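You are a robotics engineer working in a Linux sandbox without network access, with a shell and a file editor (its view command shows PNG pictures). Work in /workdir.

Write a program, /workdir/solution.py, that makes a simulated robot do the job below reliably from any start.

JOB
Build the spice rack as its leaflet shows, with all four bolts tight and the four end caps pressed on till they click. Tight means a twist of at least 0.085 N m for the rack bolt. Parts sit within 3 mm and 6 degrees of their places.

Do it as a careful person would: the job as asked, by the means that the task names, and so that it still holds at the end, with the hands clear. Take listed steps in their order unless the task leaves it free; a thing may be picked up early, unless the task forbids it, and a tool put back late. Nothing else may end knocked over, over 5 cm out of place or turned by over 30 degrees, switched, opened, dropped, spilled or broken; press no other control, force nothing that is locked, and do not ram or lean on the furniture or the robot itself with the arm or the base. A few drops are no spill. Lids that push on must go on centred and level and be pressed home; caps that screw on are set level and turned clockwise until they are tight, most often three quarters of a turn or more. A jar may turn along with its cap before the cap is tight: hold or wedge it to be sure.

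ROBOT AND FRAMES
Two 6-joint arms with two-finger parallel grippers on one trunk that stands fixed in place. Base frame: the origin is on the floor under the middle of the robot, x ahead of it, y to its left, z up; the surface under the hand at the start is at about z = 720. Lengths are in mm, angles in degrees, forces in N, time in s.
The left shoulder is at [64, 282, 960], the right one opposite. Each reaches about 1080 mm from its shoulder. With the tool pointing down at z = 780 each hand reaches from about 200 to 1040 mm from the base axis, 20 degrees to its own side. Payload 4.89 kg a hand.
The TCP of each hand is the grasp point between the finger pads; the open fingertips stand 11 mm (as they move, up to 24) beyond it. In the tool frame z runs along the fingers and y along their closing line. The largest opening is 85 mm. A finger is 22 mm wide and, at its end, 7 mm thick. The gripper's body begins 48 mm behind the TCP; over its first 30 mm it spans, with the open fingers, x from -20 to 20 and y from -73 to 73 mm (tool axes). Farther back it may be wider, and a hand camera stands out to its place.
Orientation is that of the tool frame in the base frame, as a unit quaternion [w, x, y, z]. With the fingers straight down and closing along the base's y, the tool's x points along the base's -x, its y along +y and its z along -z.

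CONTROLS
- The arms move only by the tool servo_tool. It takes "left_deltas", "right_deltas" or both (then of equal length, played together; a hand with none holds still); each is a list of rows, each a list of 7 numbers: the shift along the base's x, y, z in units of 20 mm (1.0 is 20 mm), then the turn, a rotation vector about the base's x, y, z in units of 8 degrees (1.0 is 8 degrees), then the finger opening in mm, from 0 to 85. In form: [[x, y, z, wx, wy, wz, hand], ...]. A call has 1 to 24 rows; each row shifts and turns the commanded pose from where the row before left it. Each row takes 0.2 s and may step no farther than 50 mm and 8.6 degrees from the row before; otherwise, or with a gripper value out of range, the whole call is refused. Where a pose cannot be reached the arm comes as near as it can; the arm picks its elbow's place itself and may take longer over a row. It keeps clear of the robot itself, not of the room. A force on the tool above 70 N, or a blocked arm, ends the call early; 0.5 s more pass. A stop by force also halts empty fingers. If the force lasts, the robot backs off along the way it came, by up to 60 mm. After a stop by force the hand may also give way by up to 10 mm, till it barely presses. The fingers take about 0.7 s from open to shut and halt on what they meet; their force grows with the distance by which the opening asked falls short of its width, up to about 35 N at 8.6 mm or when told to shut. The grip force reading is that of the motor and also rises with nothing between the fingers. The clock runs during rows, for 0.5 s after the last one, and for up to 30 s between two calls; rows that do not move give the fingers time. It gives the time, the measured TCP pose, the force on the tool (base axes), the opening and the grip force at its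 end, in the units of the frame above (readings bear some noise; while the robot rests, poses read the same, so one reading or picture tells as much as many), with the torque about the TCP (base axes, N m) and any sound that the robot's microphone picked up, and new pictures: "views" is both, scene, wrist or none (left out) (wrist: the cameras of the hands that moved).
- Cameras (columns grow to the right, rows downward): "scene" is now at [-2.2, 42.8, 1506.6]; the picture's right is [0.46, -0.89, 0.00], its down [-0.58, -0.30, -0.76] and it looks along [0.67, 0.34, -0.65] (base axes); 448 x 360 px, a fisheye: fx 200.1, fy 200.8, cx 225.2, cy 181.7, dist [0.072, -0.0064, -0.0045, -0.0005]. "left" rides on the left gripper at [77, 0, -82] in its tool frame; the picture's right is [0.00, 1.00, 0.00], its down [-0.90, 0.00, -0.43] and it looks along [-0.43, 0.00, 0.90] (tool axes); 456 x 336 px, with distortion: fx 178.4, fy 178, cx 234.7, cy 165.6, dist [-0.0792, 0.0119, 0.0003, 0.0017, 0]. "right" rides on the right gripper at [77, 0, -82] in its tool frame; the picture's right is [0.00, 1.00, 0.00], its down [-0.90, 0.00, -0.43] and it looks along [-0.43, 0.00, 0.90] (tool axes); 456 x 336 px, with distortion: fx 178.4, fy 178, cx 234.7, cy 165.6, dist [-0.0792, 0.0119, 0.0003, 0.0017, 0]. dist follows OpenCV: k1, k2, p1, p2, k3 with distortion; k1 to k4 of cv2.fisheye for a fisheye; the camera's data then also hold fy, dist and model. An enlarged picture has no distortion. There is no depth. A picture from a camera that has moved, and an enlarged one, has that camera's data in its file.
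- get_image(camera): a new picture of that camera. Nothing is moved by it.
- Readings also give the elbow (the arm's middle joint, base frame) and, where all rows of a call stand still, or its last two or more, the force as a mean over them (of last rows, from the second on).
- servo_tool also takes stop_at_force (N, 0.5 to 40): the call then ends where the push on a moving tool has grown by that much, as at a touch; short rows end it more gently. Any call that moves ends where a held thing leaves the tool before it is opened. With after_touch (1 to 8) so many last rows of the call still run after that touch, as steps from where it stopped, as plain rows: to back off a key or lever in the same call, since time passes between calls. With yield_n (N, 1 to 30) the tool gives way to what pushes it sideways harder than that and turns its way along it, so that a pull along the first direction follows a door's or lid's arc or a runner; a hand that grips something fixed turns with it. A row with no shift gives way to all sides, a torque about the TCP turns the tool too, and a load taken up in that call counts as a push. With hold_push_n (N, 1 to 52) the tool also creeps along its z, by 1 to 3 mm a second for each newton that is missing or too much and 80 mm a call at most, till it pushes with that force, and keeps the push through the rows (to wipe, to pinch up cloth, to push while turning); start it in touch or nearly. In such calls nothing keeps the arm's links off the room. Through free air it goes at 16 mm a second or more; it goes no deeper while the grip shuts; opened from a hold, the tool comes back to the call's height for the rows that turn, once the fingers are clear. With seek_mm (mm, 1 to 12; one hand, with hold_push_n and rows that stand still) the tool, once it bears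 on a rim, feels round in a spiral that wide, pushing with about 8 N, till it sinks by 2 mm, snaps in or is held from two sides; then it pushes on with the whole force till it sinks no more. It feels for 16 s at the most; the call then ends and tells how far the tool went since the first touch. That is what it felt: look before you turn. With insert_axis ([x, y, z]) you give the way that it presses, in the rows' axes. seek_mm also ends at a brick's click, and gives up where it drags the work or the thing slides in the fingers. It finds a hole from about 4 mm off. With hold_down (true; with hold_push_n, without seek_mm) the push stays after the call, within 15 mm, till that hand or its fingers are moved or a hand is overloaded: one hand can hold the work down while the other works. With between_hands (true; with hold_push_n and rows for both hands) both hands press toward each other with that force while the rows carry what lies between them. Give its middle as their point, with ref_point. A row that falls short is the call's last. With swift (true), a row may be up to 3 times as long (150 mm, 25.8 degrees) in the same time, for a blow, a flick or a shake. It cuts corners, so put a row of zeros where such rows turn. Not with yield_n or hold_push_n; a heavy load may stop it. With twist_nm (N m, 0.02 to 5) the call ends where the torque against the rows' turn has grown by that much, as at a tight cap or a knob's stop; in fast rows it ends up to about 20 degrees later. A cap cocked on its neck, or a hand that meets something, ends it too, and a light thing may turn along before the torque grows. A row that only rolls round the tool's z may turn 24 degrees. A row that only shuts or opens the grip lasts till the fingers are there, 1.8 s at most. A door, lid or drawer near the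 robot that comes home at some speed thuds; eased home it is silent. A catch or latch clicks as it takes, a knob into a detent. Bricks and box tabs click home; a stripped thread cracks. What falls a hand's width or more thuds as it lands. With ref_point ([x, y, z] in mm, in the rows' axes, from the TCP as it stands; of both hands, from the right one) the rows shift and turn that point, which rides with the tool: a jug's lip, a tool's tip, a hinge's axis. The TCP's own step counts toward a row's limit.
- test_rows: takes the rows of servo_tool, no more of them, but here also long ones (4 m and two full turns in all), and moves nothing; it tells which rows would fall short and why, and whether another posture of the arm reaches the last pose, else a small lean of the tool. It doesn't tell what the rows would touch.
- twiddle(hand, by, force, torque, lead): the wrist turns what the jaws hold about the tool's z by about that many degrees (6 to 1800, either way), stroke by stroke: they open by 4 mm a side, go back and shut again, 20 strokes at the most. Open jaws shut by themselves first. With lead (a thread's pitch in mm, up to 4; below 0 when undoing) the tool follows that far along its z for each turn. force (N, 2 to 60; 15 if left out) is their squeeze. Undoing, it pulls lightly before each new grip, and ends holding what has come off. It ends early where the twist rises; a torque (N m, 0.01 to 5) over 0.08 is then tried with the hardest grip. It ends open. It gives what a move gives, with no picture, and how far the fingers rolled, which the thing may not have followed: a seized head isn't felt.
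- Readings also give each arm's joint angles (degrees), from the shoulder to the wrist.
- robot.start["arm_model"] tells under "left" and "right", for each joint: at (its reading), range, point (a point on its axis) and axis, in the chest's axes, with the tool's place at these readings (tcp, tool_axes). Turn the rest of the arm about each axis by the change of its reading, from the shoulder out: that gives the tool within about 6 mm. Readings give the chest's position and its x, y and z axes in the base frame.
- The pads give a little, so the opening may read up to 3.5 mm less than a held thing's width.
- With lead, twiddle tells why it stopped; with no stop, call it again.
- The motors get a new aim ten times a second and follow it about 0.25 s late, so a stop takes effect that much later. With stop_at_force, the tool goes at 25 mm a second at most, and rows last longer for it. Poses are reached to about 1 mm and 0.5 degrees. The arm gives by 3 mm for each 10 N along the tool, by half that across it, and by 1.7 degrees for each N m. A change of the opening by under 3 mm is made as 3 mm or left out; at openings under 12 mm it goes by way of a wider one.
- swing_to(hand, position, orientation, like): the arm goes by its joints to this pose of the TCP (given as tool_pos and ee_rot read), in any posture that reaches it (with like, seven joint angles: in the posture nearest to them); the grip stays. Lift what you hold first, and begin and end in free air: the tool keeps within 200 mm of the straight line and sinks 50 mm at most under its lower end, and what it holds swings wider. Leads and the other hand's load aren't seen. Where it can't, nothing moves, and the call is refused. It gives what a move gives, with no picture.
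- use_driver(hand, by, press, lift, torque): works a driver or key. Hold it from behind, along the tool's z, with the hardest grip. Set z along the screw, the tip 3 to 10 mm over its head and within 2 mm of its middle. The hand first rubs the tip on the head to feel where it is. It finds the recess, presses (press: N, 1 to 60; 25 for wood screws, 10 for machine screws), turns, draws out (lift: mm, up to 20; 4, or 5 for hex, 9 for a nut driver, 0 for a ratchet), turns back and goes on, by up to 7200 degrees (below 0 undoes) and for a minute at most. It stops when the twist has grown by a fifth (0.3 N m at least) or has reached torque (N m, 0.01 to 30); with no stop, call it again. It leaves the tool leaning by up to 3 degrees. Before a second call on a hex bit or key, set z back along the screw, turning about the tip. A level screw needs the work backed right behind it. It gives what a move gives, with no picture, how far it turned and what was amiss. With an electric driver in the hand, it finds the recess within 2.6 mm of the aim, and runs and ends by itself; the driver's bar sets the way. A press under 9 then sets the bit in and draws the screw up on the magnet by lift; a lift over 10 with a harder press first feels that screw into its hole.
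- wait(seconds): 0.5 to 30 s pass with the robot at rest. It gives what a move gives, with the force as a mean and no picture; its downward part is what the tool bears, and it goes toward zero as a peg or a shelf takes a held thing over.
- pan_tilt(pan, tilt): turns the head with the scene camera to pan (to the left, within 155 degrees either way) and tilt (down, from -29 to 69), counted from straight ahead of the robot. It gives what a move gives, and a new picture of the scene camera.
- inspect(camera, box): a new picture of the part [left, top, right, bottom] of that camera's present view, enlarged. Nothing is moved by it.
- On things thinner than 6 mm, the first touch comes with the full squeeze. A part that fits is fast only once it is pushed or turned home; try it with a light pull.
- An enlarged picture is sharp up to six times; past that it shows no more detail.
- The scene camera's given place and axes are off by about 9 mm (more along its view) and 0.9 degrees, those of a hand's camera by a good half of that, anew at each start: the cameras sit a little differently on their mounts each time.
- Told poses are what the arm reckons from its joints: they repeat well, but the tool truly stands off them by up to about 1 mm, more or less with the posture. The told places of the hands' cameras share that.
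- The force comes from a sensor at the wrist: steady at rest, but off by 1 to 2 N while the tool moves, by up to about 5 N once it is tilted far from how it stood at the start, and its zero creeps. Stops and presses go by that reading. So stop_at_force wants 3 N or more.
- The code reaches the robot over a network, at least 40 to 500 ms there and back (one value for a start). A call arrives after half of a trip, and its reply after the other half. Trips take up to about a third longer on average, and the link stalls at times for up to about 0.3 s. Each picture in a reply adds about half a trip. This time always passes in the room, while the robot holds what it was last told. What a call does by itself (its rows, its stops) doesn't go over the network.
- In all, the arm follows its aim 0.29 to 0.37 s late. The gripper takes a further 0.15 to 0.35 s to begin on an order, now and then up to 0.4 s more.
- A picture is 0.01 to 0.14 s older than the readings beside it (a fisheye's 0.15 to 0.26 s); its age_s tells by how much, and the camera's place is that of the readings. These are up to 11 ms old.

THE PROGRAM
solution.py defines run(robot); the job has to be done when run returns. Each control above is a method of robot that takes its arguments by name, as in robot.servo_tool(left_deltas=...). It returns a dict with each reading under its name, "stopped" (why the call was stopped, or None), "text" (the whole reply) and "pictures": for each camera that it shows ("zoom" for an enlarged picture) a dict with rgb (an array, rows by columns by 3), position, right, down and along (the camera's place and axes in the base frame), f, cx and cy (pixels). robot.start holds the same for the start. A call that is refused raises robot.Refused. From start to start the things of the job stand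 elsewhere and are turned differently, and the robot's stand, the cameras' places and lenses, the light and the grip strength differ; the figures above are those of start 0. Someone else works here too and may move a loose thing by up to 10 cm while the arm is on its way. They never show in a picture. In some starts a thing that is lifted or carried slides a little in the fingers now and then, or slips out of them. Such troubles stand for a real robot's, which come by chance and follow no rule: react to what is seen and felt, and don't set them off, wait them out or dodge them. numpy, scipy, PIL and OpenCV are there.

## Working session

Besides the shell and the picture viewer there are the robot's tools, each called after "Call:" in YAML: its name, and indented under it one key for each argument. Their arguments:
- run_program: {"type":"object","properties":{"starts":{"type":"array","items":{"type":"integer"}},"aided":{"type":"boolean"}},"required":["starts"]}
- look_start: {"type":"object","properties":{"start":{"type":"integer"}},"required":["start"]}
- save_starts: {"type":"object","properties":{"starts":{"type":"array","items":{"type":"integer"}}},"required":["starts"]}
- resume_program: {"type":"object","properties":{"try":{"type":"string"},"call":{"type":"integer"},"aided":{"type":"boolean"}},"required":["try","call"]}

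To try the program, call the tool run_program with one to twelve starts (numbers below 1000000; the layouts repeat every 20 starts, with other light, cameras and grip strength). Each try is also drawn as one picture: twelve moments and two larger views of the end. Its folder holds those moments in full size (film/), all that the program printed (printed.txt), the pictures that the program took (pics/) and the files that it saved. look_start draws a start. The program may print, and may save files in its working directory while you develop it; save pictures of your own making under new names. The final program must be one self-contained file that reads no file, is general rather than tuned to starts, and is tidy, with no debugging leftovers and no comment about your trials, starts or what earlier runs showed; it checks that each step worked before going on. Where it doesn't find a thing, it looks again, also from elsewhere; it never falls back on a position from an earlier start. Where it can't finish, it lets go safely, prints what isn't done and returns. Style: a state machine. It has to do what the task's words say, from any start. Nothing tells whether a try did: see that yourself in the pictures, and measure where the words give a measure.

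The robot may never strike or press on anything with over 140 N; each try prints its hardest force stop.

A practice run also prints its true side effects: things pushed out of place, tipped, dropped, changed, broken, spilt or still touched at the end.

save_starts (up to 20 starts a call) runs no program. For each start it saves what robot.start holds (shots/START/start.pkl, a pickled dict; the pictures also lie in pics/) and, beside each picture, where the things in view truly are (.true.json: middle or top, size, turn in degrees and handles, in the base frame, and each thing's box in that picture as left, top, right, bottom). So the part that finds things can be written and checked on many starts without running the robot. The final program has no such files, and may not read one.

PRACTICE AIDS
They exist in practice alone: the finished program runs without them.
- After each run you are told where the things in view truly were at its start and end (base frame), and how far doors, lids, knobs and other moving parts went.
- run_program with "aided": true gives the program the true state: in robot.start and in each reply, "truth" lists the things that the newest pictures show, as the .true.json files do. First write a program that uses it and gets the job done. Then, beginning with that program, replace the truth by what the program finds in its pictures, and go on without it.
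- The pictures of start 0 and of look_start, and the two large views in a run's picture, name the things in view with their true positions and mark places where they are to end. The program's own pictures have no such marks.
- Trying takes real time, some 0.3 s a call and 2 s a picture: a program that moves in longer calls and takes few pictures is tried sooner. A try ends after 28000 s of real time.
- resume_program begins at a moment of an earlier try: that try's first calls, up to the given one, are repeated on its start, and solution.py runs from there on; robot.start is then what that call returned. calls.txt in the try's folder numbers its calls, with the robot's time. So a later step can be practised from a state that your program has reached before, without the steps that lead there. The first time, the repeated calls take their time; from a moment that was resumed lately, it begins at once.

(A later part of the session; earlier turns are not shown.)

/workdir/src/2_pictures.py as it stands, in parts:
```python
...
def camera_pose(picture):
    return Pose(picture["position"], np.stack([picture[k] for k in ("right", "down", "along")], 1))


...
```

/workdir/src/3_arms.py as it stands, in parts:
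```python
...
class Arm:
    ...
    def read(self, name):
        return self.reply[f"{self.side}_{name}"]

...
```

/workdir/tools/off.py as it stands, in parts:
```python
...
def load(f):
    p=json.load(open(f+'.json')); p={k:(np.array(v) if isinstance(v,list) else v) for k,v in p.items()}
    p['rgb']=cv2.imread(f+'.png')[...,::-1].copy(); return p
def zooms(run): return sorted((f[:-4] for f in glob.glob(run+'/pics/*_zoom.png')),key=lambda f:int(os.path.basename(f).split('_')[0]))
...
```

```bash
cd /workdir && grep -v "settled\|find_missing\|share 1.00\|rack True\|locate\|  at \[\|identify\|JOB" runs/037_start14/log.txt | cut -c1-190 | sed -n '/guard rod/,$p' | head -170
```

```text
1448 #738   measure guard rod p233 [ 0.   -0.66  0.  ] h-0.17 share 0.97 T-d [-0.1  0.5  0. ] yaw 0.0 tilt 9
1448 #738   plan left o15 c0 y-0 t0 s125 y90 t0 s131 cpu 81
1467 #747     ['heard: thud']
1467 #747 DROP guard rod row 4 of 18 [668.01 -92.99 231.82]
1469 #748 TROUBLE in carry dropped on purpose
1475 #751   measure guard rod p234 [ 0.05 -0.05  0.  ] h0.45 share 0.97 T-d [-0.1 -0.1  0. ] yaw 1.0 tilt 8
1521 #770   examine p242 True [694.9 -83.   18.4] [   0.    0. -179.] rest 1 T-d [0.1 0.  0.6] yaw 1.0 tilt 63 cpu 104
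1521 #770   no plan
1521 #770   drag
1521 #770 TROUBLE in drag no guard rod can be taken
1548 #775   measure guard rod p243 [0.33 0.11 0.  ] h0.08 share 0.96 T-d [-0.5 -0.2  0. ] yaw 1.0 tilt 8
1587 #792   examine p251 True [695.  -82.8  18.6] [   0.   -0. -179.] rest 1 T-d [-0.  -0.2  0.4] yaw 1.0 tilt 63 cpu 128
1587 #792   no plan
1587 #792   drag
1587 #792 TROUBLE in drag no guard rod can be taken
1612 #797   measure guard rod p252 [-0.26  0.14  0.  ] h0.01 share 0.98 T-d [-0.2 -0.3  0. ] yaw 1.0 tilt 8
1653 #814   examine p260 True [695.  -83.   18.2] [   0.   -0. -179.] rest 1 T-d [-0.  -0.   0.8] yaw 1.0 tilt 63 cpu 155
1653 #814   no plan
1653 #814   drag
1653 #814 TROUBLE in drag no guard rod can be taken
1680 #819   measure guard rod p261 [ 0.28 -0.22  0.  ] h0.05 share 0.97 T-d [-0.5 -0.1  0. ] yaw 1.0 tilt 8
1719 #836   examine p269 True [694.8 -82.9  18.4] [ 0. -0.  2.] rest 1 T-d [ 0.2 -0.1  0.6] yaw 1.0 tilt 63 cpu 180
1719 #836   no plan
1719 #836   drag
1719 #836 TROUBLE in drag no guard rod can be taken
1719 #836   finish
1719 #836 GAVE UP guard rod
1748 #842   measure guard rod p272 [ 0.14 -0.11  0.  ] h-0.09 share 0.97 T-d [-0.6  0.   0. ] yaw 1.0 tilt 8
1748 #842   plan right o15 c0 y1 t15 s265 y90 t0 s108 cpu 182
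1757 #845 TROUBLE in pick the fingers did not get hold of the guard rod
1800 #864   examine p280 True [695.3 -85.7  18.8] [0. 0. 1.] rest 1 T-d [-0.3 -0.3  0.2] yaw 1.0 tilt 27 cpu 208
1822 #868   plan right o15 c12 y1 t5 s220 y90 t0 s88 cpu 208
1832 #873 TROUBLE in pick the fingers did not get hold of the guard rod
1874 #892   examine p290 True [690.7 -69.1  18.8] [   0.    0. -180.] rest 1 T-d [-0.7  0.1  0.2] yaw 0.0 tilt 27 cpu 235
1897 #896   plan right o15 c12 y0 t15 s293 y90 t0 s126 cpu 235
1906 #900 TROUBLE in pick the fingers did not get hold of the guard rod
1948 #919   examine p300 True [690.8 -68.9  18.7] [   0.    0. -180.] rest 1 T-d [-0.8 -0.1  0.3] yaw 0.0 tilt 27 cpu 261
1948 #919   no plan
1948 #919   drag
1948 #919 TROUBLE in drag no guard rod can be taken
2004 #938   examine p308 True [695.5 -87.9  18.6] [0. 0. 2.] rest 1 T-d [-0.5 -0.1  0.4] yaw 2.0 tilt 45 cpu 286
2028 #942   plan right o15 c0 y2 t20 s275 y90 t0 s108 cpu 286
2044 #949   hold p311 [-0.46  0.   -0.  ] share 0.83 raw [-0.46  0.   -0.  ] T-d [ 0.1 -0.2  0.2] yaw 90.0 tilt 66
2054 #955     feel True gap 9.4 o 6.0 F [0.0, -0.3, 1.8] T [0.01, -0.05, -0.04]
2068 #962     feel True gap -1.0 o 5.6 F [-0.1, -0.4, 1.6] T [0.17, -0.06, -0.06]
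2074 #966   measure guard rod p312 [ 1.89 -0.14  0.  ] h0.00 share 0.97 T-d [-0.2 -1.1  0. ] yaw 90.0 tilt 63
2092 #973   plan left o29 c0 y0 t0 s155 y-0 t0 s175 cpu 287
2106 #980     ['heard: thud']
2106 #980 DROP end cap row 5 of 19 [ 587.72 -104.84  238.24]
2108 #981 TROUBLE in carry dropped on purpose
2151 #1004   examine p325 True [569.6 -98.1   9.3] [  90.    0. -175.] rest 2 T-d [-0.5 -0.6 -0.2] yaw -90.0 tilt 90 cpu 289
2151 #1004   plan right o23 c20 y95 t60 s171 y0 t30 s487 rest 0 [ 555.31 -171.74   24.5 ] h0.02 cpu 289
2166 #1009 TROUBLE in pick the fingers did not get hold of the end cap
2518 #1209   finish
2518 #1209 GAVE UP end cap
2534 #1216   plan left o29 c0 y0 t0 s123 y0 t0 s269 cpu 291
2546 #1221     ['heard: thud']
2546 #1221 DROP end cap row 3 of 17 [ 603.39 -171.93  239.02]
2548 #1222 TROUBLE in carry dropped on purpose
2588 #1244   examine p392 True [569.9 -98.2   9.3] [  90.    0. -176.] rest 2 T-d [-0.6 -0.5 -0.2] yaw -90.0 tilt 90 cpu 294
2588 #1244   plan right o23 c20 y94 t60 s168 y0 t30 s445 rest 0 [ 603.39 -171.93   24.5 ] h0.22 cpu 294
2605 #1250 TROUBLE in pick the fingers did not get hold of the end cap
2639 #1267     ['heard: thud']
2639 #1267     STOP stopped in row 14 (right hand): the force on the tool passed its limit at 118 N (the readings are from after the stop); the commanded pose is now the 
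2890 #1413   finish
2896 #1414 END jobs left 1 cpu 296
```

View /workdir/runs/037_start14/film.png

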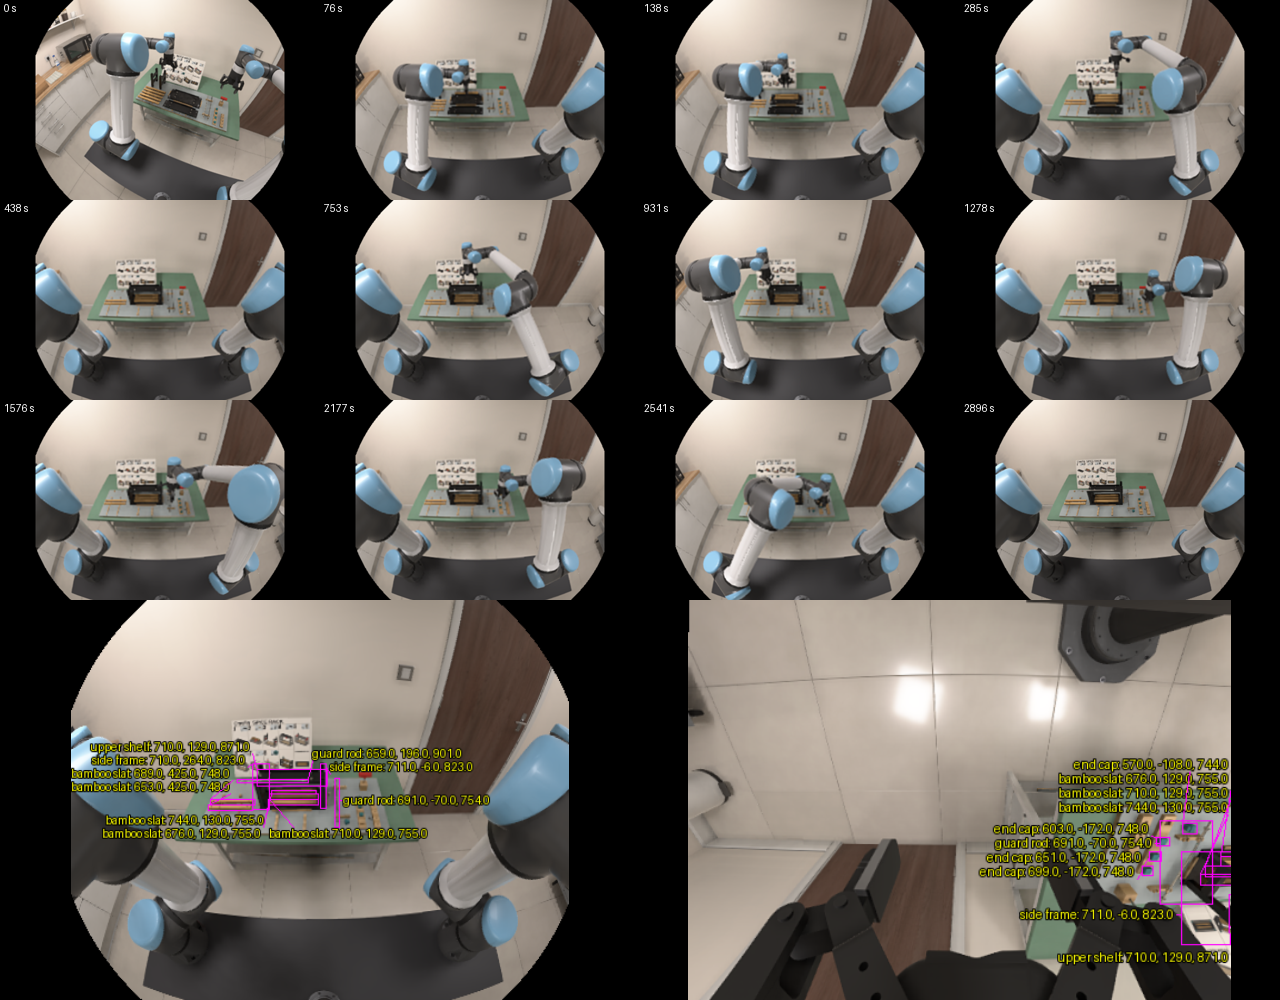

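```bash
cd /workdir && sed -n '/^2151 #1004/,$p' runs/037_start14/log.txt | cut -c1-200 | head -24; echo ...; sed -n '/^2588 #1244/,$p' runs/037_start14/log.txt | cut -c1-200 | head -20; sed -n '1004,1022p' runs/037_start14/calls.txt | cut -c1-260; ls runs/037_start14 runs/037_start14/film; ls runs/037_start14/pics | wc -l
```

```text
2151 #1004     locate p325 4 views at [ 571. -108.   13.] -> [ 570. -107.   14.] cpu 287
2151 #1004     identify 4 views [569.6 -98.1   9.5] [  90.    0. -175.] rest 2 1.46/0.96 T-d [-0.5 -0.6 -0.5] yaw -90.0 tilt 90
2151 #1004   examine p325 True [569.6 -98.1   9.3] [  90.    0. -175.] rest 2 T-d [-0.5 -0.6 -0.2] yaw -90.0 tilt 90 cpu 289
2151 #1004 JOB fit end cap [ 50.  135.  180.9] attempt 4
2151 #1004   plan right o23 c20 y95 t60 s171 y0 t30 s487 rest 0 [ 555.31 -171.74   24.5 ] h0.02 cpu 289
2166 #1009 TROUBLE in pick the fingers did not get hold of the end cap
2170 #1011 JOB fit end cap [ 50.  135.  180.9] attempt 6
2170 #1011   find_missing
2177 #1014   measure end cap p326 [0.16 0.11 0.  ] h0.23 share 1.00 T-d [-0.6 -0.3  0.3] yaw -90.0 tilt 0
2189 #1020 TROUBLE in find_missing the right arm did not get to [600. -23.  77.]
2193 #1023 JOB fit end cap [ 50.  135.  180.9] attempt 8
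2193 #1023   find_missing
2196 #1025   measure end cap p329 [ 0.42 -0.05  0.  ] h-0.00 share 1.00 T-d [-1.  -0.3  0.3] yaw -90.0 tilt 0
2208 #1031 TROUBLE in find_missing the right arm did not get to [600. -23.  77.]
2212 #1034 JOB fit end cap [ 50.  135.  180.9] attempt 10
2212 #1034   find_missing
2215 #1036   measure end cap p332 [-0.14  0.    0.  ] h-0.00 share 1.00 T-d [-0.9 -0.3  0.3] yaw -90.0 tilt 0
2227 #1042 TROUBLE in find_missing the right arm did not get to [600. -23.  77.]
2231 #1045 JOB fit end cap [ 50.  135.  180.9] attempt 12
2231 #1045   find_missing
2235 #1047   measure end cap p335 [ 0.   -0.05  0.  ] h-0.23 share 1.00 T-d [-0.9 -0.2  0.3] yaw -90.0 tilt 0
2246 #1053 TROUBLE in find_missing the right arm did not get to [600. -23.  77.]
2250 #1056 JOB fit end cap [ 50.  135.  180.9] attempt 14
2250 #1056   find_missing
...
2588 #1244     locate p392 4 views at [ 567. -108.   17.] -> [ 570. -107.   15.] cpu 292
2588 #1244     identify 4 views [569.9 -98.2   9.4] [  90.    0. -176.] rest 2 1.48/0.97 T-d [-0.6 -0.5 -0.4] yaw -90.0 tilt 90
2588 #1244   examine p392 True [569.9 -98.2   9.3] [  90.    0. -176.] rest 2 T-d [-0.6 -0.5 -0.2] yaw -90.0 tilt 90 cpu 294
2588 #1244 JOB fit end cap [-50.  135.  180.9] attempt 4
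2588 #1244   plan right o23 c20 y94 t60 s168 y0 t30 s445 rest 0 [ 603.39 -171.93   24.5 ] h0.22 cpu 294
2605 #1250 TROUBLE in pick the fingers did not get hold of the end cap
2608 #1252 JOB fit end cap [-50.  135.  180.9] attempt 6
2608 #1252   find_missing
2624 #1259 TROUBLE in find_missing the right arm did not get to [600. -24.  77.]
2628 #1262 JOB fit end cap [-50.  135.  180.9] attempt 8
2628 #1262   find_missing
2639 #1267     ['heard: thud']
2639 #1267     STOP stopped in row 14 (right hand): the force on the tool passed its limit at 118 N (the readings are from after the stop); the commanded pose is now the 
2639 #1267 TROUBLE in find_missing a move was cut short: stopped in row 14 (right hand): the force on the tool passed its limit at 118 N (the readings are from after the stop); the commanded pose is n
2641 #1269 JOB fit end cap [-50.  135.  180.9] attempt 10
2641 #1269   find_missing
2653 #1275 TROUBLE in find_missing the right arm did not get to [600. -24.  77.]
2657 #1278 JOB fit end cap [-50.  135.  180.9] attempt 12
2657 #1278   find_missing
2668 #1284 TROUBLE in find_missing the right arm did not get to [600. -24.  77.]
1004 2151.4 s inspect
1005 2159.2 s servo_tool
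1006 2161.1 s servo_tool
1007 2162.5 s servo_tool
1008 2163.9 s servo_tool
1009 2166.4 s servo_tool
1010 2167.7 s servo_tool
1011 2169.5 s servo_tool
1012 2175.2 s servo_tool
1013 2177.2 s servo_tool
1014 2177.3 s inspect
1015 2180.4 s servo_tool
1016 2180.6 s inspect
1017 2183.8 s servo_tool
1018 2184.0 s inspect
1019 2187.7 s servo_tool
1020 2188.9 s servo_tool
1021 2189.8 s servo_tool
1022 2191.6 s servo_tool
runs/037_start14:
calls.txt
film
film.png
log.txt
pics
printed.txt
rec.pkl
solution.py

runs/037_start14/film:
00_0s.png
01_76s.png
02_138s.png
03_285s.png
04_438s.png
05_753s.png
06_931s.png
07_1278s.png
08_1576s.png
09_2177s.png
10_2541s.png
11_2896s.png
864
```

```bash
cd /workdir && for s in 1 5 12; do echo == $s; grep -v "settled\|find_missing\|share 1.00\|share 0.9\|rack True\|locate\|  at \[\|identify\|JOB\|feel True gap -\|feel True gap 0\| plan left o[0-9]* c0 \|hold p\|heard" runs/037_start$s/log.txt | cut -c1-170 | tail -n +4 | head -70; done
```

```text
== 1
 181 #90     feel True gap 9.7 o 18.1 F [-0.1, 0.1, -0.8] T [0.0, -0.04, -0.01]
 315 #160   mount right [-3.89  0.02 -1.17 -0.16 -0.14 -0.48] level 734.90 [660.17 -19.86   0.  ] h0.02
 323 #166   plan right o85 c0 y90 t0 s320 y90 t0 s187 cpu 8
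 350 #176     feel True gap 3.1 o 78.8 F [0.3, -0.1, -1.2] T [0.06, 0.06, -0.02]
 354 #178     feel True gap 3.2 o 78.8 F [-0.2, 0.6, -1.0] T [-0.08, -0.02, -0.01]
 359 #180     feel True gap 3.1 o 78.8 F [-0.4, -0.2, -1.1] T [0.17, -0.02, 0.05]
 363 #182     feel True gap 6.2 o 78.8 F [0.1, -0.1, -1.0] T [0.08, 0.01, 0.01]
 367 #184     feel True gap 6.2 o 78.8 F [-0.1, 0.0, -1.1] T [0.04, -0.03, 0.02]
 372 #186     feel True gap 6.1 o 78.8 F [0.4, 0.2, -1.6] T [0.03, 0.07, 0.01]
 376 #188     feel True gap 3.1 o 78.8 F [-0.5, 0.2, -1.1] T [-0.08, -0.06, 0.01]
 392 #195   touch -0.30
 405 #202   plan right o18 c0 y0 t0 s491 y-0 t0 s88 cpu 9
 420 #209 DROP bolt row 5 of 21 [ 525.26 -312.87  240.3 ]
 422 #210 TROUBLE in carry dropped on purpose
 457 #231   examine p61 True [ 544.1 -352.6    6.6] [  77.    0. -108.] rest 1 T-d [ 0.1  0.2 -0.7] yaw -121.0 tilt 77 cpu 13
 457 #231   plan right o27 c34 y90 t0 s437 y18 t0 s417 rest 1 [ 510.22 -163.68    6.63] h-179.98 cpu 18
 512 #255   examine p65 True [ 510.6 -164.     6.6] [  77.    0. -179.] rest 1 T-d [ 0.3  0.3 -0.7] yaw 169.0 tilt 77 cpu 21
 512 #255   plan right o20 c0 y91 t52 s273 y0 t25 s613 rest 0 [ 499.91 -384.81   28.5 ] h0.02 cpu 22
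 567 #279   plan right o18 c0 y0 t0 s491 y0 t0 s88 cpu 22
 606 #301   plan right o18 c0 y0 t0 s455 y0 t0 s114 cpu 22
 621 #308 DROP bolt row 6 of 20 [ 559.56 -269.26  239.7 ]
 623 #309 TROUBLE in carry dropped on purpose
 665 #336   examine p86 True [ 623.9 -231.     6.6] [ 77.   0. 122.] rest 1 T-d [ 0.1  0.4 -0.7] yaw -74.0 tilt 77 cpu 25
 665 #336   plan right o27 c34 y90 t0 s343 y148 t0 s418 rest 1 [ 510.22 -163.68    6.63] h-179.98 cpu 34
 719 #356   examine p90 True [ 503.  -165.7    6.6] [  77.    0. -125.] rest 1 T-d [ 0.3  0.5 -0.7] yaw 41.0 tilt 77 cpu 37
 719 #356   plan right o20 c0 y145 t52 s455 y0 t25 s575 rest 0 [ 535.18 -384.82   28.5 ] h0.02 cpu 37
 758 #371     feel True gap 3.8 o 8.8 F [0.6, -0.6, -0.1] T [0.14, 0.14, 0.03]
 768 #377     feel True gap 4.8 o 8.8 F [0.9, -0.6, 0.2] T [0.14, 0.18, 0.03]
 795 #392   plan right o18 c0 y0 t0 s455 y0 t0 s114 cpu 38
 835 #415   plan right o18 c0 y0 t0 s419 y0 t0 s229 cpu 38
 851 #423 DROP bolt row 1 of 14 [ 569.46 -383.85  170.56]
 853 #424 TROUBLE in carry dropped on purpose
 884 #443   examine p107 True [ 558.9 -384.    23.5] [  54.   16. -104.] rest 1 T-d [0.1 0.4 0.3] yaw -76.0 tilt 57 cpu 42
 884 #443   plan right o24 c46 y-45 t0 s426 y59 t0 s330 rest 1 [ 661.36 -385.04   11.75] h0.02 cpu 48
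 908 #450     STOP stopped in row 3 (right hand): the held thing left the tool; the commanded pose is now the measured one
 908 #450 TROUBLE in pick the part left the fingers
 942 #470   examine p116 True [ 558.9 -385.8   23.1] [ 56.   0. -85.] rest 1 T-d [0.1 0.2 0.6] yaw -77.0 tilt 59 cpu 52
 942 #470   plan right o23 c44 y-30 t0 s424 y55 t0 s328 rest 1 [ 660.32 -385.19   11.64] h0.02 cpu 58
1000 #495   examine p121 True [ 655.7 -388.9    6.6] [ 77.   0. -30.] rest 1 T-d [ 0.1 -0.2 -0.7] yaw -18.0 tilt 77 cpu 61
1000 #495   plan right o20 c0 y-120 t52 s417 y0 t25 s538 rest 0 [ 570.01 -384.78   28.5 ] h0.02 cpu 62
1053 #517   plan right o18 c0 y0 t0 s419 y0 t0 s229 cpu 62
1088 #537   plan right o15 c0 y-0 t0 s357 y90 t0 s152 cpu 62
1103 #543 DROP guard rod row 4 of 18 [ 618.31 -242.84  228.6 ]
1105 #544 TROUBLE in carry dropped on purpose
1150 #564   examine p138 True [ 639.9 -259.5   18.5] [-0. -0. -0.] rest 1 T-d [ 0.1 -0.5  0.5] yaw 0.0 tilt 27 cpu 86
1170 #568   plan right o15 c0 y-0 t0 s357 y90 t0 s152 cpu 86
1220 #594   plan right o15 c0 y-0 t15 s365 y90 t0 s235 cpu 87
1235 #600 DROP guard rod row 2 of 20 [ 609.67 -225.25  196.18]
1237 #601 TROUBLE in carry dropped on purpose
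1272 #618   examine p153 True [ 640.3 -234.    18.1] [ 0.  0. -9.] rest 1 T-d [-0.3 -0.   0.9] yaw -9.0 tilt 81 cpu 112
1295 #622   plan right o15 c0 y-9 t10 s368 y90 t0 s235 cpu 112
1339 #644   plan right o29 c0 y0 t0 s477 y0 t0 s55 cpu 113
1356 #653 DROP end cap row 2 of 19 [ 503.98 -321.57  203.1 ]
1358 #654 TROUBLE in carry dropped on purpose
1392 #675   examine p170 True [ 505.7 -322.7   23.1] [0. 0. 0.] rest 1 T-d [ 0.3 -0.3 -0.8] yaw -90.0 tilt 0 cpu 115
1402 #679   plan right o29 c0 y0 t0 s476 y0 t0 s55 cpu 115
1443 #703   plan right o29 c0 y-2 t0 s428 y0 t0 s128 cpu 116
1458 #710 DROP end cap row 5 of 17 [ 563.63 -242.27  238.22]
1460 #711 TROUBLE in carry dropped on purpose
1490 #730   examine p186 True [ 549.4 -282.5    9.2] [  90.    0. -151.] rest 2 T-d [ 0.1 -0.4 -0.2] yaw -67.0 tilt 90 cpu 118
1490 #730   plan right o23 c20 y-61 t0 s423 y90 t0 s457 rest 2 [ 510.27 -269.42    9.25] h45.02 cpu 120
1543 #753   examine p190 True [ 511.  -269.6    9.3] [90.  0.  1.] rest 2 T-d [ 0.2  0.3 -0.2] yaw 97.0 tilt 90 cpu 123
1543 #753   plan right o29 c0 y-89 t60 s455 y-2 t30 s554 rest 0 [ 553.34 -322.1    24.5 ] h-2.21 cpu 123
1596 #778   plan right o29 c0 y-2 t0 s428 y0 t0 s128 cpu 123
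1626 #794   finish
1633 #796 END jobs left 0 cpu 123
== 5
 314 #158   mount right [-0.27 -0.47 -2.68  0.07 -0.33 -0.04] level 735.30 [759.5   29.31  -0.  ] h-0.01
 322 #164   plan right o85 c0 y90 t0 s209 y90 t0 s77 cpu 8
 394 #196 DROP bolt row 1 of 20 [ 592.35 -325.51  171.45]
 396 #197 TROUBLE in carry dropped on purpose
 526 #275   plan right o18 c0 y-0 t12 s400 y30 t12 s35 cpu 10
 568 #299   plan right o18 c0 y-0 t6 s339 y15 t6 s33 cpu 11
 579 #304 DROP bolt row 1 of 20 [ 669.2  -335.01  171.51]
 581 #305 TROUBLE in carry dropped on purpose
 612 #324   examine p101 True [ 669.8 -343.4   25.1] [39. -2.  4.] rest 1 T-d [ 0.3  3.1 -4.4] yaw -90.0 tilt 0 cpu 14
 622 #328   plan right o18 c0 y-86 t21 s320 y0 t18 s70 cpu 14
 664 #351   plan right o18 c0 y-0 t0 s277 y0 t0 s120 cpu 15
 676 #356 DROP bolt row 3 of 14 [ 705.05 -335.14  239.91]
 678 #357 TROUBLE in carry dropped on purpose
 706 #374   examine p116 True [ 705.4 -334.6   21.6] [0. 0. 0.] rest 0 T-d [-35.4  -0.4   0.9] yaw -90.0 tilt 0 cpu 18
 716 #378   plan right o18 c0 y0 t0 s277 y0 t0 s120 cpu 18
 752 #397   plan right o15 c0 y0 t0 s245 y90 t0 s44 cpu 19
 768 #404 DROP guard rod row 3 of 18 [ 710.89 -211.02  228.7 ]
 770 #405 TROUBLE in carry dropped on purpose
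 812 #424   examine p132 True [ 739.2 -210.5   18.3] [0. 0. 0.] rest 1 T-d [0.8 0.5 0.7] yaw 0.0 tilt 9 cpu 43
 834 #428   plan right o15 c0 y0 t0 s245 y90 t0 s44 cpu 43
 878 #450   plan right o15 c0 y-0 t15 s253 y90 t0 s128 cpu 44
 898 #459 DROP guard rod row 5 of 20 [ 709.84 -150.63  230.1 ]
 900 #460 TROUBLE in carry dropped on purpose
 938 #476   examine p146 True [ 739.6 -146.7   13.3] [   0.   -3. -173.] rest 1 T-d [  0.4 -23.3   5.7] yaw 0.0 tilt 9 cpu 70
 961 #480   plan right o15 c0 y5 t25 s233 y90 t0 s128 cpu 70
1022 #507 DROP end cap row 3 of 19 [ 605.73 -272.25  240.17]
1025 #508 TROUBLE in carry dropped on purpose
1068 #531   examine p163 True [ 619.7 -297.9    9.2] [ 90.   0. 174.] rest 2 T-d [-13.7  35.2   3.8] yaw -90.0 tilt 0 cpu 74
1068 #531   plan right o29 c0 y-96 t0 s359 y-45 t0 s344 rest 2 [ 602.76 -203.96    9.25] h-90.01 cpu 76
1121 #555   examine p168 True [ 603.1 -204.     9.2] [  90.    0. -135.] rest 2 T-d [ -4.7 -61.3   3.8] yaw -90.0 tilt 0 cpu 79
1121 #555   plan right o29 c0 y135 t60 s370 y-0 t30 s487 rest 0 [ 605.12 -272.4    24.5 ] h-0.47 cpu 79
1205 #592     feel True gap 5.0 o 18.9 F [1.7, 0.0, 0.3] T [-0.01, 0.11, 0.04]
1235 #607   plan right o29 c0 y-0 t3 s329 y0 t3 s36 cpu 79
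1252 #616 DROP end cap row 0 of 17 [ 653.14 -271.87  133.08]
1254 #617 TROUBLE in carry dropped on purpose
1285 #637   examine p186 True [ 645.7 -290.3   19.6] [ 90.   0. -49.] rest 2 T-d [ 0.3 12.2 -6.6] yaw -90.0 tilt 0 cpu 81
1285 #637   plan right o29 c0 y-139 t60 s471 y-0 t30 s438 rest 0 [ 654.04 -271.44   24.5 ] h-0.17 cpu 82
1341 #662   plan right o29 c0 y0 t3 s330 y0 t3 s36 cpu 82
1362 #672     feel True gap 3.2 o 18.9 F [0.5, -0.4, -0.2] T [0.04, -0.08, 0.02]
1380 #684   finish
1386 #686 END jobs left 0 cpu 82
== 12
 311 #156   mount right [ 4.99  0.74 -9.63  0.01  0.21 -0.03] level 734.50 [709.78  29.66   0.  ] h-0.01
 319 #162   plan right o85 c0 y90 t0 s249 y90 t0 s120 cpu 8
 368 #185   plan right o18 c0 y-0 t3 s448 y30 t3 s32 cpu 8
 382 #191 DROP bolt row 5 of 21 [ 574.96 -263.14  240.71]
 384 #192 TROUBLE in carry dropped on purpose
 415 #211   examine p60 True [ 589.  -276.9   17. ] [ 77.  -0. 131.] rest 1 T-d [ 0.3 -0.7 -0.1] yaw -8.0 tilt 77 cpu 11
 415 #211   plan right o23 c30 y15 t0 s389 y64 t0 s349 rest 1 [ 559.76 -114.1     6.63] h179.99 cpu 17
 461 #229   examine p64 True [ 561.6 -116.3    6.6] [ 77.   0. 153.] rest 1 T-d [ 1.2  0.6 -0.7] yaw 13.0 tilt 77 cpu 20
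 461 #229   plan right o20 c0 y63 t0 s347 y90 t0 s345 rest 1 [ 559.76 -112.05    6.2 ] h89.99 cpu 22
 516 #254   examine p68 True [ 559.4 -112.2    6.6] [ 77.   0. 179.] rest 1 T-d [ 0.7  0.4 -0.7] yaw 41.0 tilt 77 cpu 26
 516 #254   plan right o20 c0 y89 t52 s195 y-0 t25 s551 rest 0 [ 549.39 -334.69   28.5 ] h-0.01 cpu 26
 570 #277   plan right o18 c0 y-0 t3 s448 y30 t3 s32 cpu 26
 616 #303   plan right o18 c0 y-0 t0 s399 y0 t0 s47 cpu 27
 628 #308 DROP bolt row 6 of 20 [ 608.55 -219.49  239.41]
 631 #309 TROUBLE in carry dropped on purpose
 736 #374   examine p108 True [ 622.6 -212.3   17. ] [0. 0. 7.] rest 3 T-d [ 0.4 -1.7  0.5] yaw -13.0 tilt 177 cpu 30
 745 #378   plan right o18 c0 y7 t0 s330 y0 t0 s47 cpu 30
 755 #382 TROUBLE in pick the fingers did not get hold of the bolt
 767 #389   examine p112 True [ 622.7 -211.4   21.3] [0. 0. 2.] rest 3 T-d [ 0.3 -1.6 -4.8] yaw -13.0 tilt 180 cpu 32
 775 #393   plan right o18 c0 y-13 t0 s329 y0 t0 s47 cpu 32
 793 #402     STOP stopped in row 3 (right hand): the held thing left the tool; the commanded pose is now the measured one
 793 #402 TROUBLE in carry the part left the fingers
 818 #418   examine p121 True [ 613.6 -208.9   26. ] [ 77.   0. -72.] rest 1 T-d [  1.5  -6.7 -16.1] yaw -12.0 tilt 180 cpu 35
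 840 #425 TROUBLE in pick the fingers did not get hold of the bolt
 864 #435   examine p124 True [ 626.4 -220.6    6.6] [  77.    0. -164.] rest 1 T-d [ 1.4 -0.4 -0.7] yaw 30.0 tilt 77 cpu 38
 864 #435   plan right o19 c26 y-75 t0 s331 y-91 t0 s351 rest 1 [ 559.76 -114.1     6.63] h179.99 cpu 42
 912 #455   examine p128 True [ 559.5 -114.1    6.6] [  77.   -0. -180.] rest 1 T-d [ 0.4  0.4 -0.7] yaw 14.0 tilt 77 cpu 45
 912 #455   plan right o20 c0 y90 t52 s200 y-0 t25 s515 rest 0 [ 584.1  -334.78   28.5 ] h-0.01 cpu 45
 962 #476   plan right o18 c0 y-0 t0 s363 y0 t0 s47 cpu 46
1002 #499   plan right o18 c0 y-0 t0 s328 y0 t0 s167 cpu 46
1015 #505 DROP bolt row 2 of 13 [ 654.75 -334.79  204.77]
1017 #506 TROUBLE in carry dropped on purpose
1072 #539   examine p152 True [ 588.8 -445.6   -8.4] [ 77.   0. -70.] rest 1 T-d [ 0.4 -0.3 -0.7] yaw 69.0 tilt 77 cpu 50
1072 #539   plan right o20 c0 y-160 t52 s545 y-0 t25 s442 rest 0 [ 654.4  -334.66   28.5 ] h-0.01 cpu 50
1095 #547     STOP stopped in row 4 (right hand): the held thing left the tool; the commanded pose is now the measured one
1095 #547 TROUBLE in carry the part left the fingers
1133 #566   examine p160 True [ 666.2 -481.4   -8.4] [77.  0. 26.] rest 1 T-d [ 0.5 -0.1 -0.7] yaw 23.0 tilt 77 cpu 54
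1133 #566   plan right o20 c0 y-64 t52 s161 y-0 t25 s442 rest 0 [ 654.4  -334.66   28.5 ] h-0.01 cpu 54
1186 #590   plan right o18 c0 y-0 t0 s329 y0 t0 s167 cpu 54
1225 #612   plan right o15 c0 y4 t0 s296 y90 t0 s89 cpu 55
1244 #620 DROP guard rod row 5 of 17 [ 674.67 -168.58  229.64]
1246 #621 TROUBLE in carry dropped on purpose
1290 #640   examine p177 True [ 696.6 -120.3   10.7] [  0.  -0. 176.] rest 1 T-d [ 0.4 -0.7  0.3] yaw -4.0 tilt 27 cpu 81
1290 #640   plan right o15 c0 y-4 t0 s317 y4 t0 s371 rest 0 [ 685.26 -205.08   19.  ] h3.66 cpu 82
1346 #658   plan right o15 c0 y4 t0 s296 y90 t0 s87 cpu 82
1376 #672     feel True gap 6.4 o 6.0 F [-1.0, 1.0, 0.8] T [-0.17, -0.1, 0.07]
1389 #679     feel True gap 6.5 o 6.0 F [-1.9, 0.5, 1.3] T [0.05, -0.14, 0.14]
1399 #684     feel True gap 9.3 o 6.0 F [-0.3, 0.3, 2.1] T [-0.25, -0.13, 0.09]
1413 #691     feel True gap 5.2 o 5.6 F [0.5, 0.6, 1.8] T [-0.08, -0.09, 0.01]
1443 #707   plan right o15 c0 y-0 t15 s303 y90 t0 s169 cpu 83
1460 #714 DROP guard rod row 1 of 20 [ 659.28 -175.23  163.2 ]
1462 #715 TROUBLE in carry dropped on purpose
1504 #733   examine p193 True [ 690.6 -173.    22.2] [   0.   -2. -178.] rest 1 T-d [ 0.4  0.  -0.2] yaw 2.0 tilt 9 cpu 110
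1528 #737   plan right o15 c0 y2 t15 s291 y90 t0 s169 cpu 111
1560 #753     feel True gap 6.4 o 6.0 F [-0.2, 0.2, 1.9] T [-0.04, -0.05, 0.0]
1573 #760     feel True gap 6.4 o 6.0 F [0.1, 0.0, 2.3] T [0.1, -0.02, -0.04]
1624 #783 DROP end cap row 6 of 19 [ 602.4  -171.25  238.52]
1626 #784 TROUBLE in carry dropped on purpose
1666 #806   examine p210 True [ 559.2 -189.7    0. ] [180.   0.  -5.] rest 3 T-d [ 0.8 -0.3 -0.3] yaw -95.0 tilt 180 cpu 114
1666 #806   plan right o29 c0 y-5 t30 s486 y90 t60 s219 rest 2 [ 559.76 -189.83    9.25] h44.99 cpu 115
1721 #831   examine p215 True [ 559.2 -189.5    9.3] [90.  0.  0.] rest 2 T-d [ 0.8  0.2 -0.2] yaw 0.0 tilt 90 cpu 117
1721 #831   plan right o29 c0 y-90 t60 s425 y0 t30 s537 rest 0 [ 555.17 -272.42   24.5 ] h0.46 cpu 117
1746 #840     STOP stopped in row 22 (right hand): the held thing left the tool; the commanded pose is now the measured one
1746 #840 TROUBLE in carry the part left the fingers
1768 #853   examine p221 False [ 555. -272.   15.] cpu 117
1941 #950   plan right o29 c0 y-0 t0 s320 y-0 t0 s60 cpu 119
1957 #958 DROP end cap row 2 of 17 [ 652.01 -271.95  204.05]
1959 #959 TROUBLE in carry dropped on purpose
1983 #974   examine p267 True [ 680.2 -278.6   19.6] [90.  0. 81.] rest 2 T-d [0.  0.2 0.4] yaw -99.0 tilt 90 cpu 121
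1983 #974   plan right o29 c0 y-9 t0 s298 y-90 t0 s391 rest 2 [ 559.75 -219.83    9.25] h-135.01 cpu 124
```

```bash
cd /workdir && ls runs/037_start14/pics | sed -n '645,662p'; cat tools/raw.py; sed -n '1244,1272p' runs/037_start14/calls.txt | tr '\n' ';'; python - <<'E'
import json,glob
fs=sorted(glob.glob('runs/037_start14/pics/*.json'))
for f in fs[321:334]:
    j=json.load(open(f)); print(f[-20:], {k:j[k] for k in j if k in('position','along','right')})
E
```

```text
713_zoom.json
713_zoom.png
715_zoom.json
715_zoom.png
717_zoom.json
717_zoom.png
719_zoom.json
719_zoom.png
721_zoom.json
721_zoom.png
723_zoom.json
723_zoom.png
725_zoom.json
725_zoom.png
729_zoom.json
729_zoom.png
731_zoom.json
731_zoom.png
#!/usr/bin/env python3
"""raw.py cols scale run:pic,pic ..."""
exec(open('/workdir/tools/off.py').read())
ims=[]
for a in sys.argv[3:]:
    r,ps=a.split(':'); z=zooms(glob.glob('/workdir/runs/'+r+'*')[0])
    for p in map(int,ps.split(',')): ims.append(overlay(View(load(z[p-1]),735.),[],None,'%s p%d'%(r[-2:],p),float(sys.argv[2])))
sheet(ims,int(sys.argv[1]))
1244 2588.4 s inspect;1245 2596.4 s servo_tool;1246 2598.4 s servo_tool;1247 2599.7 s servo_tool;1248 2601.1 s servo_tool;1249 2602.5 s servo_tool;1250 2605.0 s servo_tool;1251 2606.2 s servo_tool;1252 2608.0 s servo_tool;1253 2613.6 s servo_tool;1254 2615.5 s servo_tool;1255 2615.7 s inspect;1256 2619.0 s servo_tool;1257 2619.2 s inspect;1258 2622.8 s servo_tool;1259 2624.0 s servo_tool;1260 2625.0 s servo_tool;1261 2626.8 s servo_tool;1262 2628.1 s servo_tool;1263 2631.1 s servo_tool;1264 2631.3 s inspect;1265 2634.5 s servo_tool;1266 2634.7 s inspect;1267 2638.7 s servo_tool;1268 2639.7 s servo_tool;1269 2641.4 s servo_tool;1270 2644.4 s servo_tool;1271 2644.6 s inspect;1272 2647.8 s servo_tool;4/pics/702_zoom.json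 {'position': [638.6, -235.2, 894.3], 'right': [-0.0016, 1.0, 0.0038], 'along': [0.4273, 0.0041, -0.904]}
4/pics/713_zoom.json {'position': [712.7, -5.5, 1023.0], 'right': [-0.0009, 1.0, -0.0015], 'along': [0.4313, -0.001, -0.9022]}
4/pics/715_zoom.json {'position': [728.3, -93.5, 1023.2], 'right': [-0.0007, 1.0, -0.0019], 'along': [0.4311, -0.0014, -0.9023]}
4/pics/717_zoom.json {'position': [714.7, 74.2, 1026.7], 'right': [-0.002, 0.9984, 0.0573], 'along': [0.5106, 0.0503, -0.8584]}
4/pics/719_zoom.json {'position': [622.9, -5.6, 1022.9], 'right': [0.0004, 1.0, -0.0006], 'along': [0.4312, -0.0008, -0.9023]}
4/pics/721_zoom.json {'position': [712.8, -5.4, 969.8], 'right': [0.0004, 1.0, -0.0013], 'along': [0.4315, -0.0013, -0.9021]}
4/pics/723_zoom.json {'position': [734.8, -135.3, 969.5], 'right': [0.0002, 1.0, -0.0013], 'along': [0.4312, -0.0013, -0.9023]}
4/pics/725_zoom.json {'position': [715.8, 110.9, 977.0], 'right': [-0.0011, 0.9984, 0.0576], 'along': [0.5051, 0.0503, -0.8616]}
4/pics/729_zoom.json {'position': [693.2, 64.8, 1097.4], 'right': [-0.0042, 1.0, -0.001], 'along': [0.4342, 0.0009, -0.9008]}
4/pics/731_zoom.json {'position': [696.5, -51.1, 1104.0], 'right': [-0.0025, 0.9981, -0.062], 'along': [0.5097, -0.052, -0.8587]}
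4/pics/733_zoom.json {'position': [716.3, 193.1, 1097.2], 'right': [-0.0031, 1.0, 0.0001], 'along': [0.4342, 0.0015, -0.9007]}
4/pics/735_zoom.json {'position': [561.7, 63.6, 1097.4], 'right': [-0.0033, 1.0, 0.0003], 'along': [0.434, 0.0016, -0.9008]}
4/pics/737_zoom.json {'position': [649.5, 31.5, 1001.6], 'right': [-0.0031, 1.0, 0.0], 'along': [0.4341, 0.0014, -0.9009]}
```

```bash
cd /workdir && python tools/raw.py 4 0.7 037_start14:322,323,324,325,326,327,328,329 && python - <<'E'
import json,glob
for n in (998,1000,1002,1004,1014,1016,1018,1025,1027,1029,1255,1257,1264,1266,1271):
    for f in glob.glob('runs/037_start14/pics/%d_zoom.json'%n):
        j=json.load(open(f)); print(n, {k:j[k] for k in j if k in('position','along','right')})
E
```

```text
998 {'position': [691.8, -56.3, 1000.0], 'right': [0.999, -0.0451, 0.001], 'along': [-0.0184, -0.4279, -0.9036]}
1000 {'position': [571.1, 21.6, 1000.6], 'right': [0.999, -0.0451, 0.001], 'along': [-0.0184, -0.4279, -0.9036]}
1002 {'position': [819.7, 9.4, 1000.5], 'right': [0.999, -0.0451, 0.0009], 'along': [-0.0185, -0.4281, -0.9036]}
1016 {'position': [662.3, 22.2, 1034.4], 'right': [-1.0, 0.0011, -0.0011], 'along': [0.0014, 0.4323, -0.9017]}
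1264 {'position': [570.0, -195.8, 893.9], 'right': [0.0033, 1.0, 0.0034], 'along': [0.4291, 0.0017, -0.9032]}
1271 {'position': [587.3, -171.5, 891.9], 'right': [0.0018, 1.0, 0.0011], 'along': [0.4263, 0.0002, -0.9046]}
```

View /tmp/m.png

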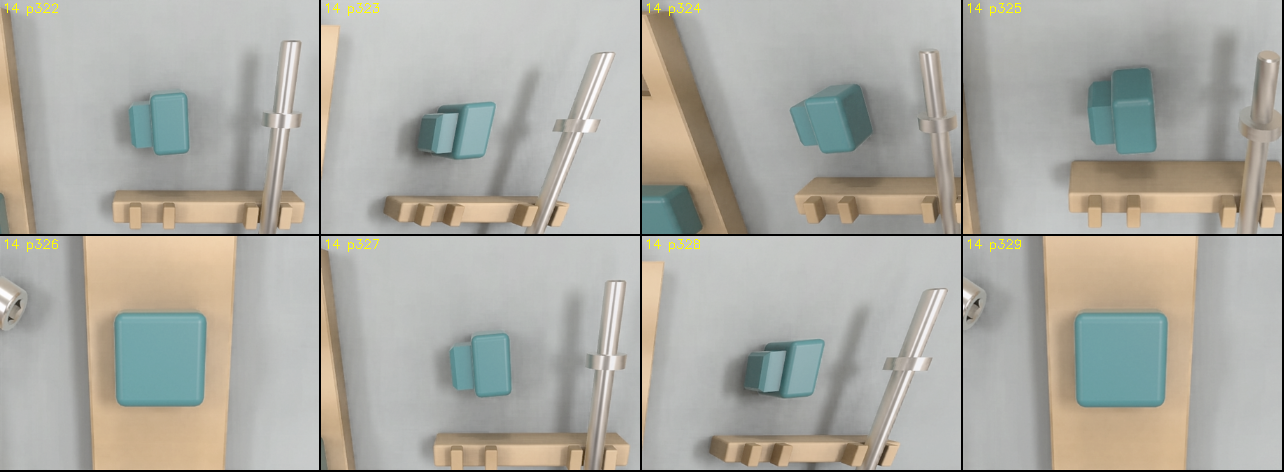

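```bash
cd /workdir && python - <<'E'
exec(open('/workdir/tools/off.py').read())
z=zooms('/workdir/runs/037_start14')
for p in list(range(322,333))+list(range(389,400)):
    pic=load(z[p-1]); c=camera_pose(pic)
    print(p, z[p-1][-14:], c.pos-(0,0,735), np.round(c.rot[:,0],2), np.round(c.rot[:,2],2))
E
python - <<'E'
from PIL import Image
ims=[Image.open('/workdir/runs/037_start14/film/'+f) for f in ('08_1576s.png','09_2177s.png','10_2541s.png','11_2896s.png')]
print(ims[0].size)
w,h=ims[0].size
S=Image.new('RGB',(1400,1000))
for k,im in enumerate(ims):
    S.paste(im.crop((int(w*.28),int(h*.12),int(w*.78),int(h*.58))).resize((700,500),Image.LANCZOS),(700*(k%2),500*(k//2)))
S.save('/tmp/m.png')
E
```

```text
322 pics/1066_zoom [ 554.6 -107.4  162.5] [-0.  1.  0.] [ 0.43  0.   -0.9 ]
323 pics/1068_zoom [ 570.2 -195.9  162.9] [-0.  1.  0.] [ 0.43  0.   -0.9 ]
324 pics/1070_zoom [523.6 -23.8 164.1] [-0.    1.    0.01] [ 0.44  0.01 -0.9 ]
325 pics/1072_zoom [ 465.5 -107.6  163.1] [-0.  1.  0.] [ 0.43  0.   -0.9 ]
326 pics/1083_zoom [ 587.7 -171.4  156.7] [ 0.  1. -0.] [ 0.43 -0.   -0.9 ]
327 pics/1085_zoom [ 555.4 -107.3  159. ] [0. 1. 0.] [ 0.43 -0.   -0.9 ]
328 pics/1087_zoom [ 570.3 -195.4  159.4] [0. 1. 0.] [ 0.43 -0.   -0.9 ]
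329 pics/1094_zoom [ 586.6 -172.1  157.2] [0. 1. 0.] [ 0.43 -0.   -0.9 ]
330 pics/1096_zoom [ 552.9 -107.8  158.7] [0. 1. 0.] [ 0.43 -0.   -0.9 ]
331 pics/1098_zoom [ 568.5 -196.2  159. ] [0. 1. 0.] [ 0.43 -0.   -0.9 ]
332 pics/1105_zoom [ 588.6 -172.2  156.8] [-0.01  1.   -0.  ] [ 0.43 -0.   -0.9 ]
389 pics/1310_zoom [ 550.  -107.5  166.5] [-0.  1. -0.] [ 0.43  0.   -0.9 ]
390 pics/1312_zoom [ 565.8 -195.8  166.3] [-0.  1. -0.] [ 0.43  0.   -0.9 ]
391 pics/1314_zoom [519.6 -23.  166.4] [-0.  1. -0.] [ 0.43  0.   -0.9 ]
392 pics/1316_zoom [ 460.8 -107.5  166.6] [-0.  1. -0.] [ 0.43  0.   -0.9 ]
393 pics/1327_zoom [ 554.2 -107.4  158.7] [-0.  1. -0.] [ 0.43 -0.   -0.9 ]
394 pics/1329_zoom [ 569.7 -195.8  158.8] [-0.  1. -0.] [ 0.43 -0.   -0.9 ]
395 pics/1336_zoom [ 553.3 -107.9  158.8] [-0.  1. -0.] [ 0.43 -0.   -0.9 ]
396 pics/1338_zoom [ 569.4 -196.   158.8] [-0.  1. -0.] [ 0.43 -0.   -0.9 ]
397 pics/1343_zoom [ 554.4 -107.7  159.6] [ 0.01  1.   -0.  ] [ 0.42 -0.   -0.91]
398 pics/1345_zoom [ 569.9 -195.5  159.4] [ 0.01  1.   -0.  ] [ 0.42 -0.   -0.91]
399 pics/1352_zoom [ 553.8 -108.2  158.7] [0. 1. 0.] [ 0.43  0.   -0.9 ]
(640, 400)
```

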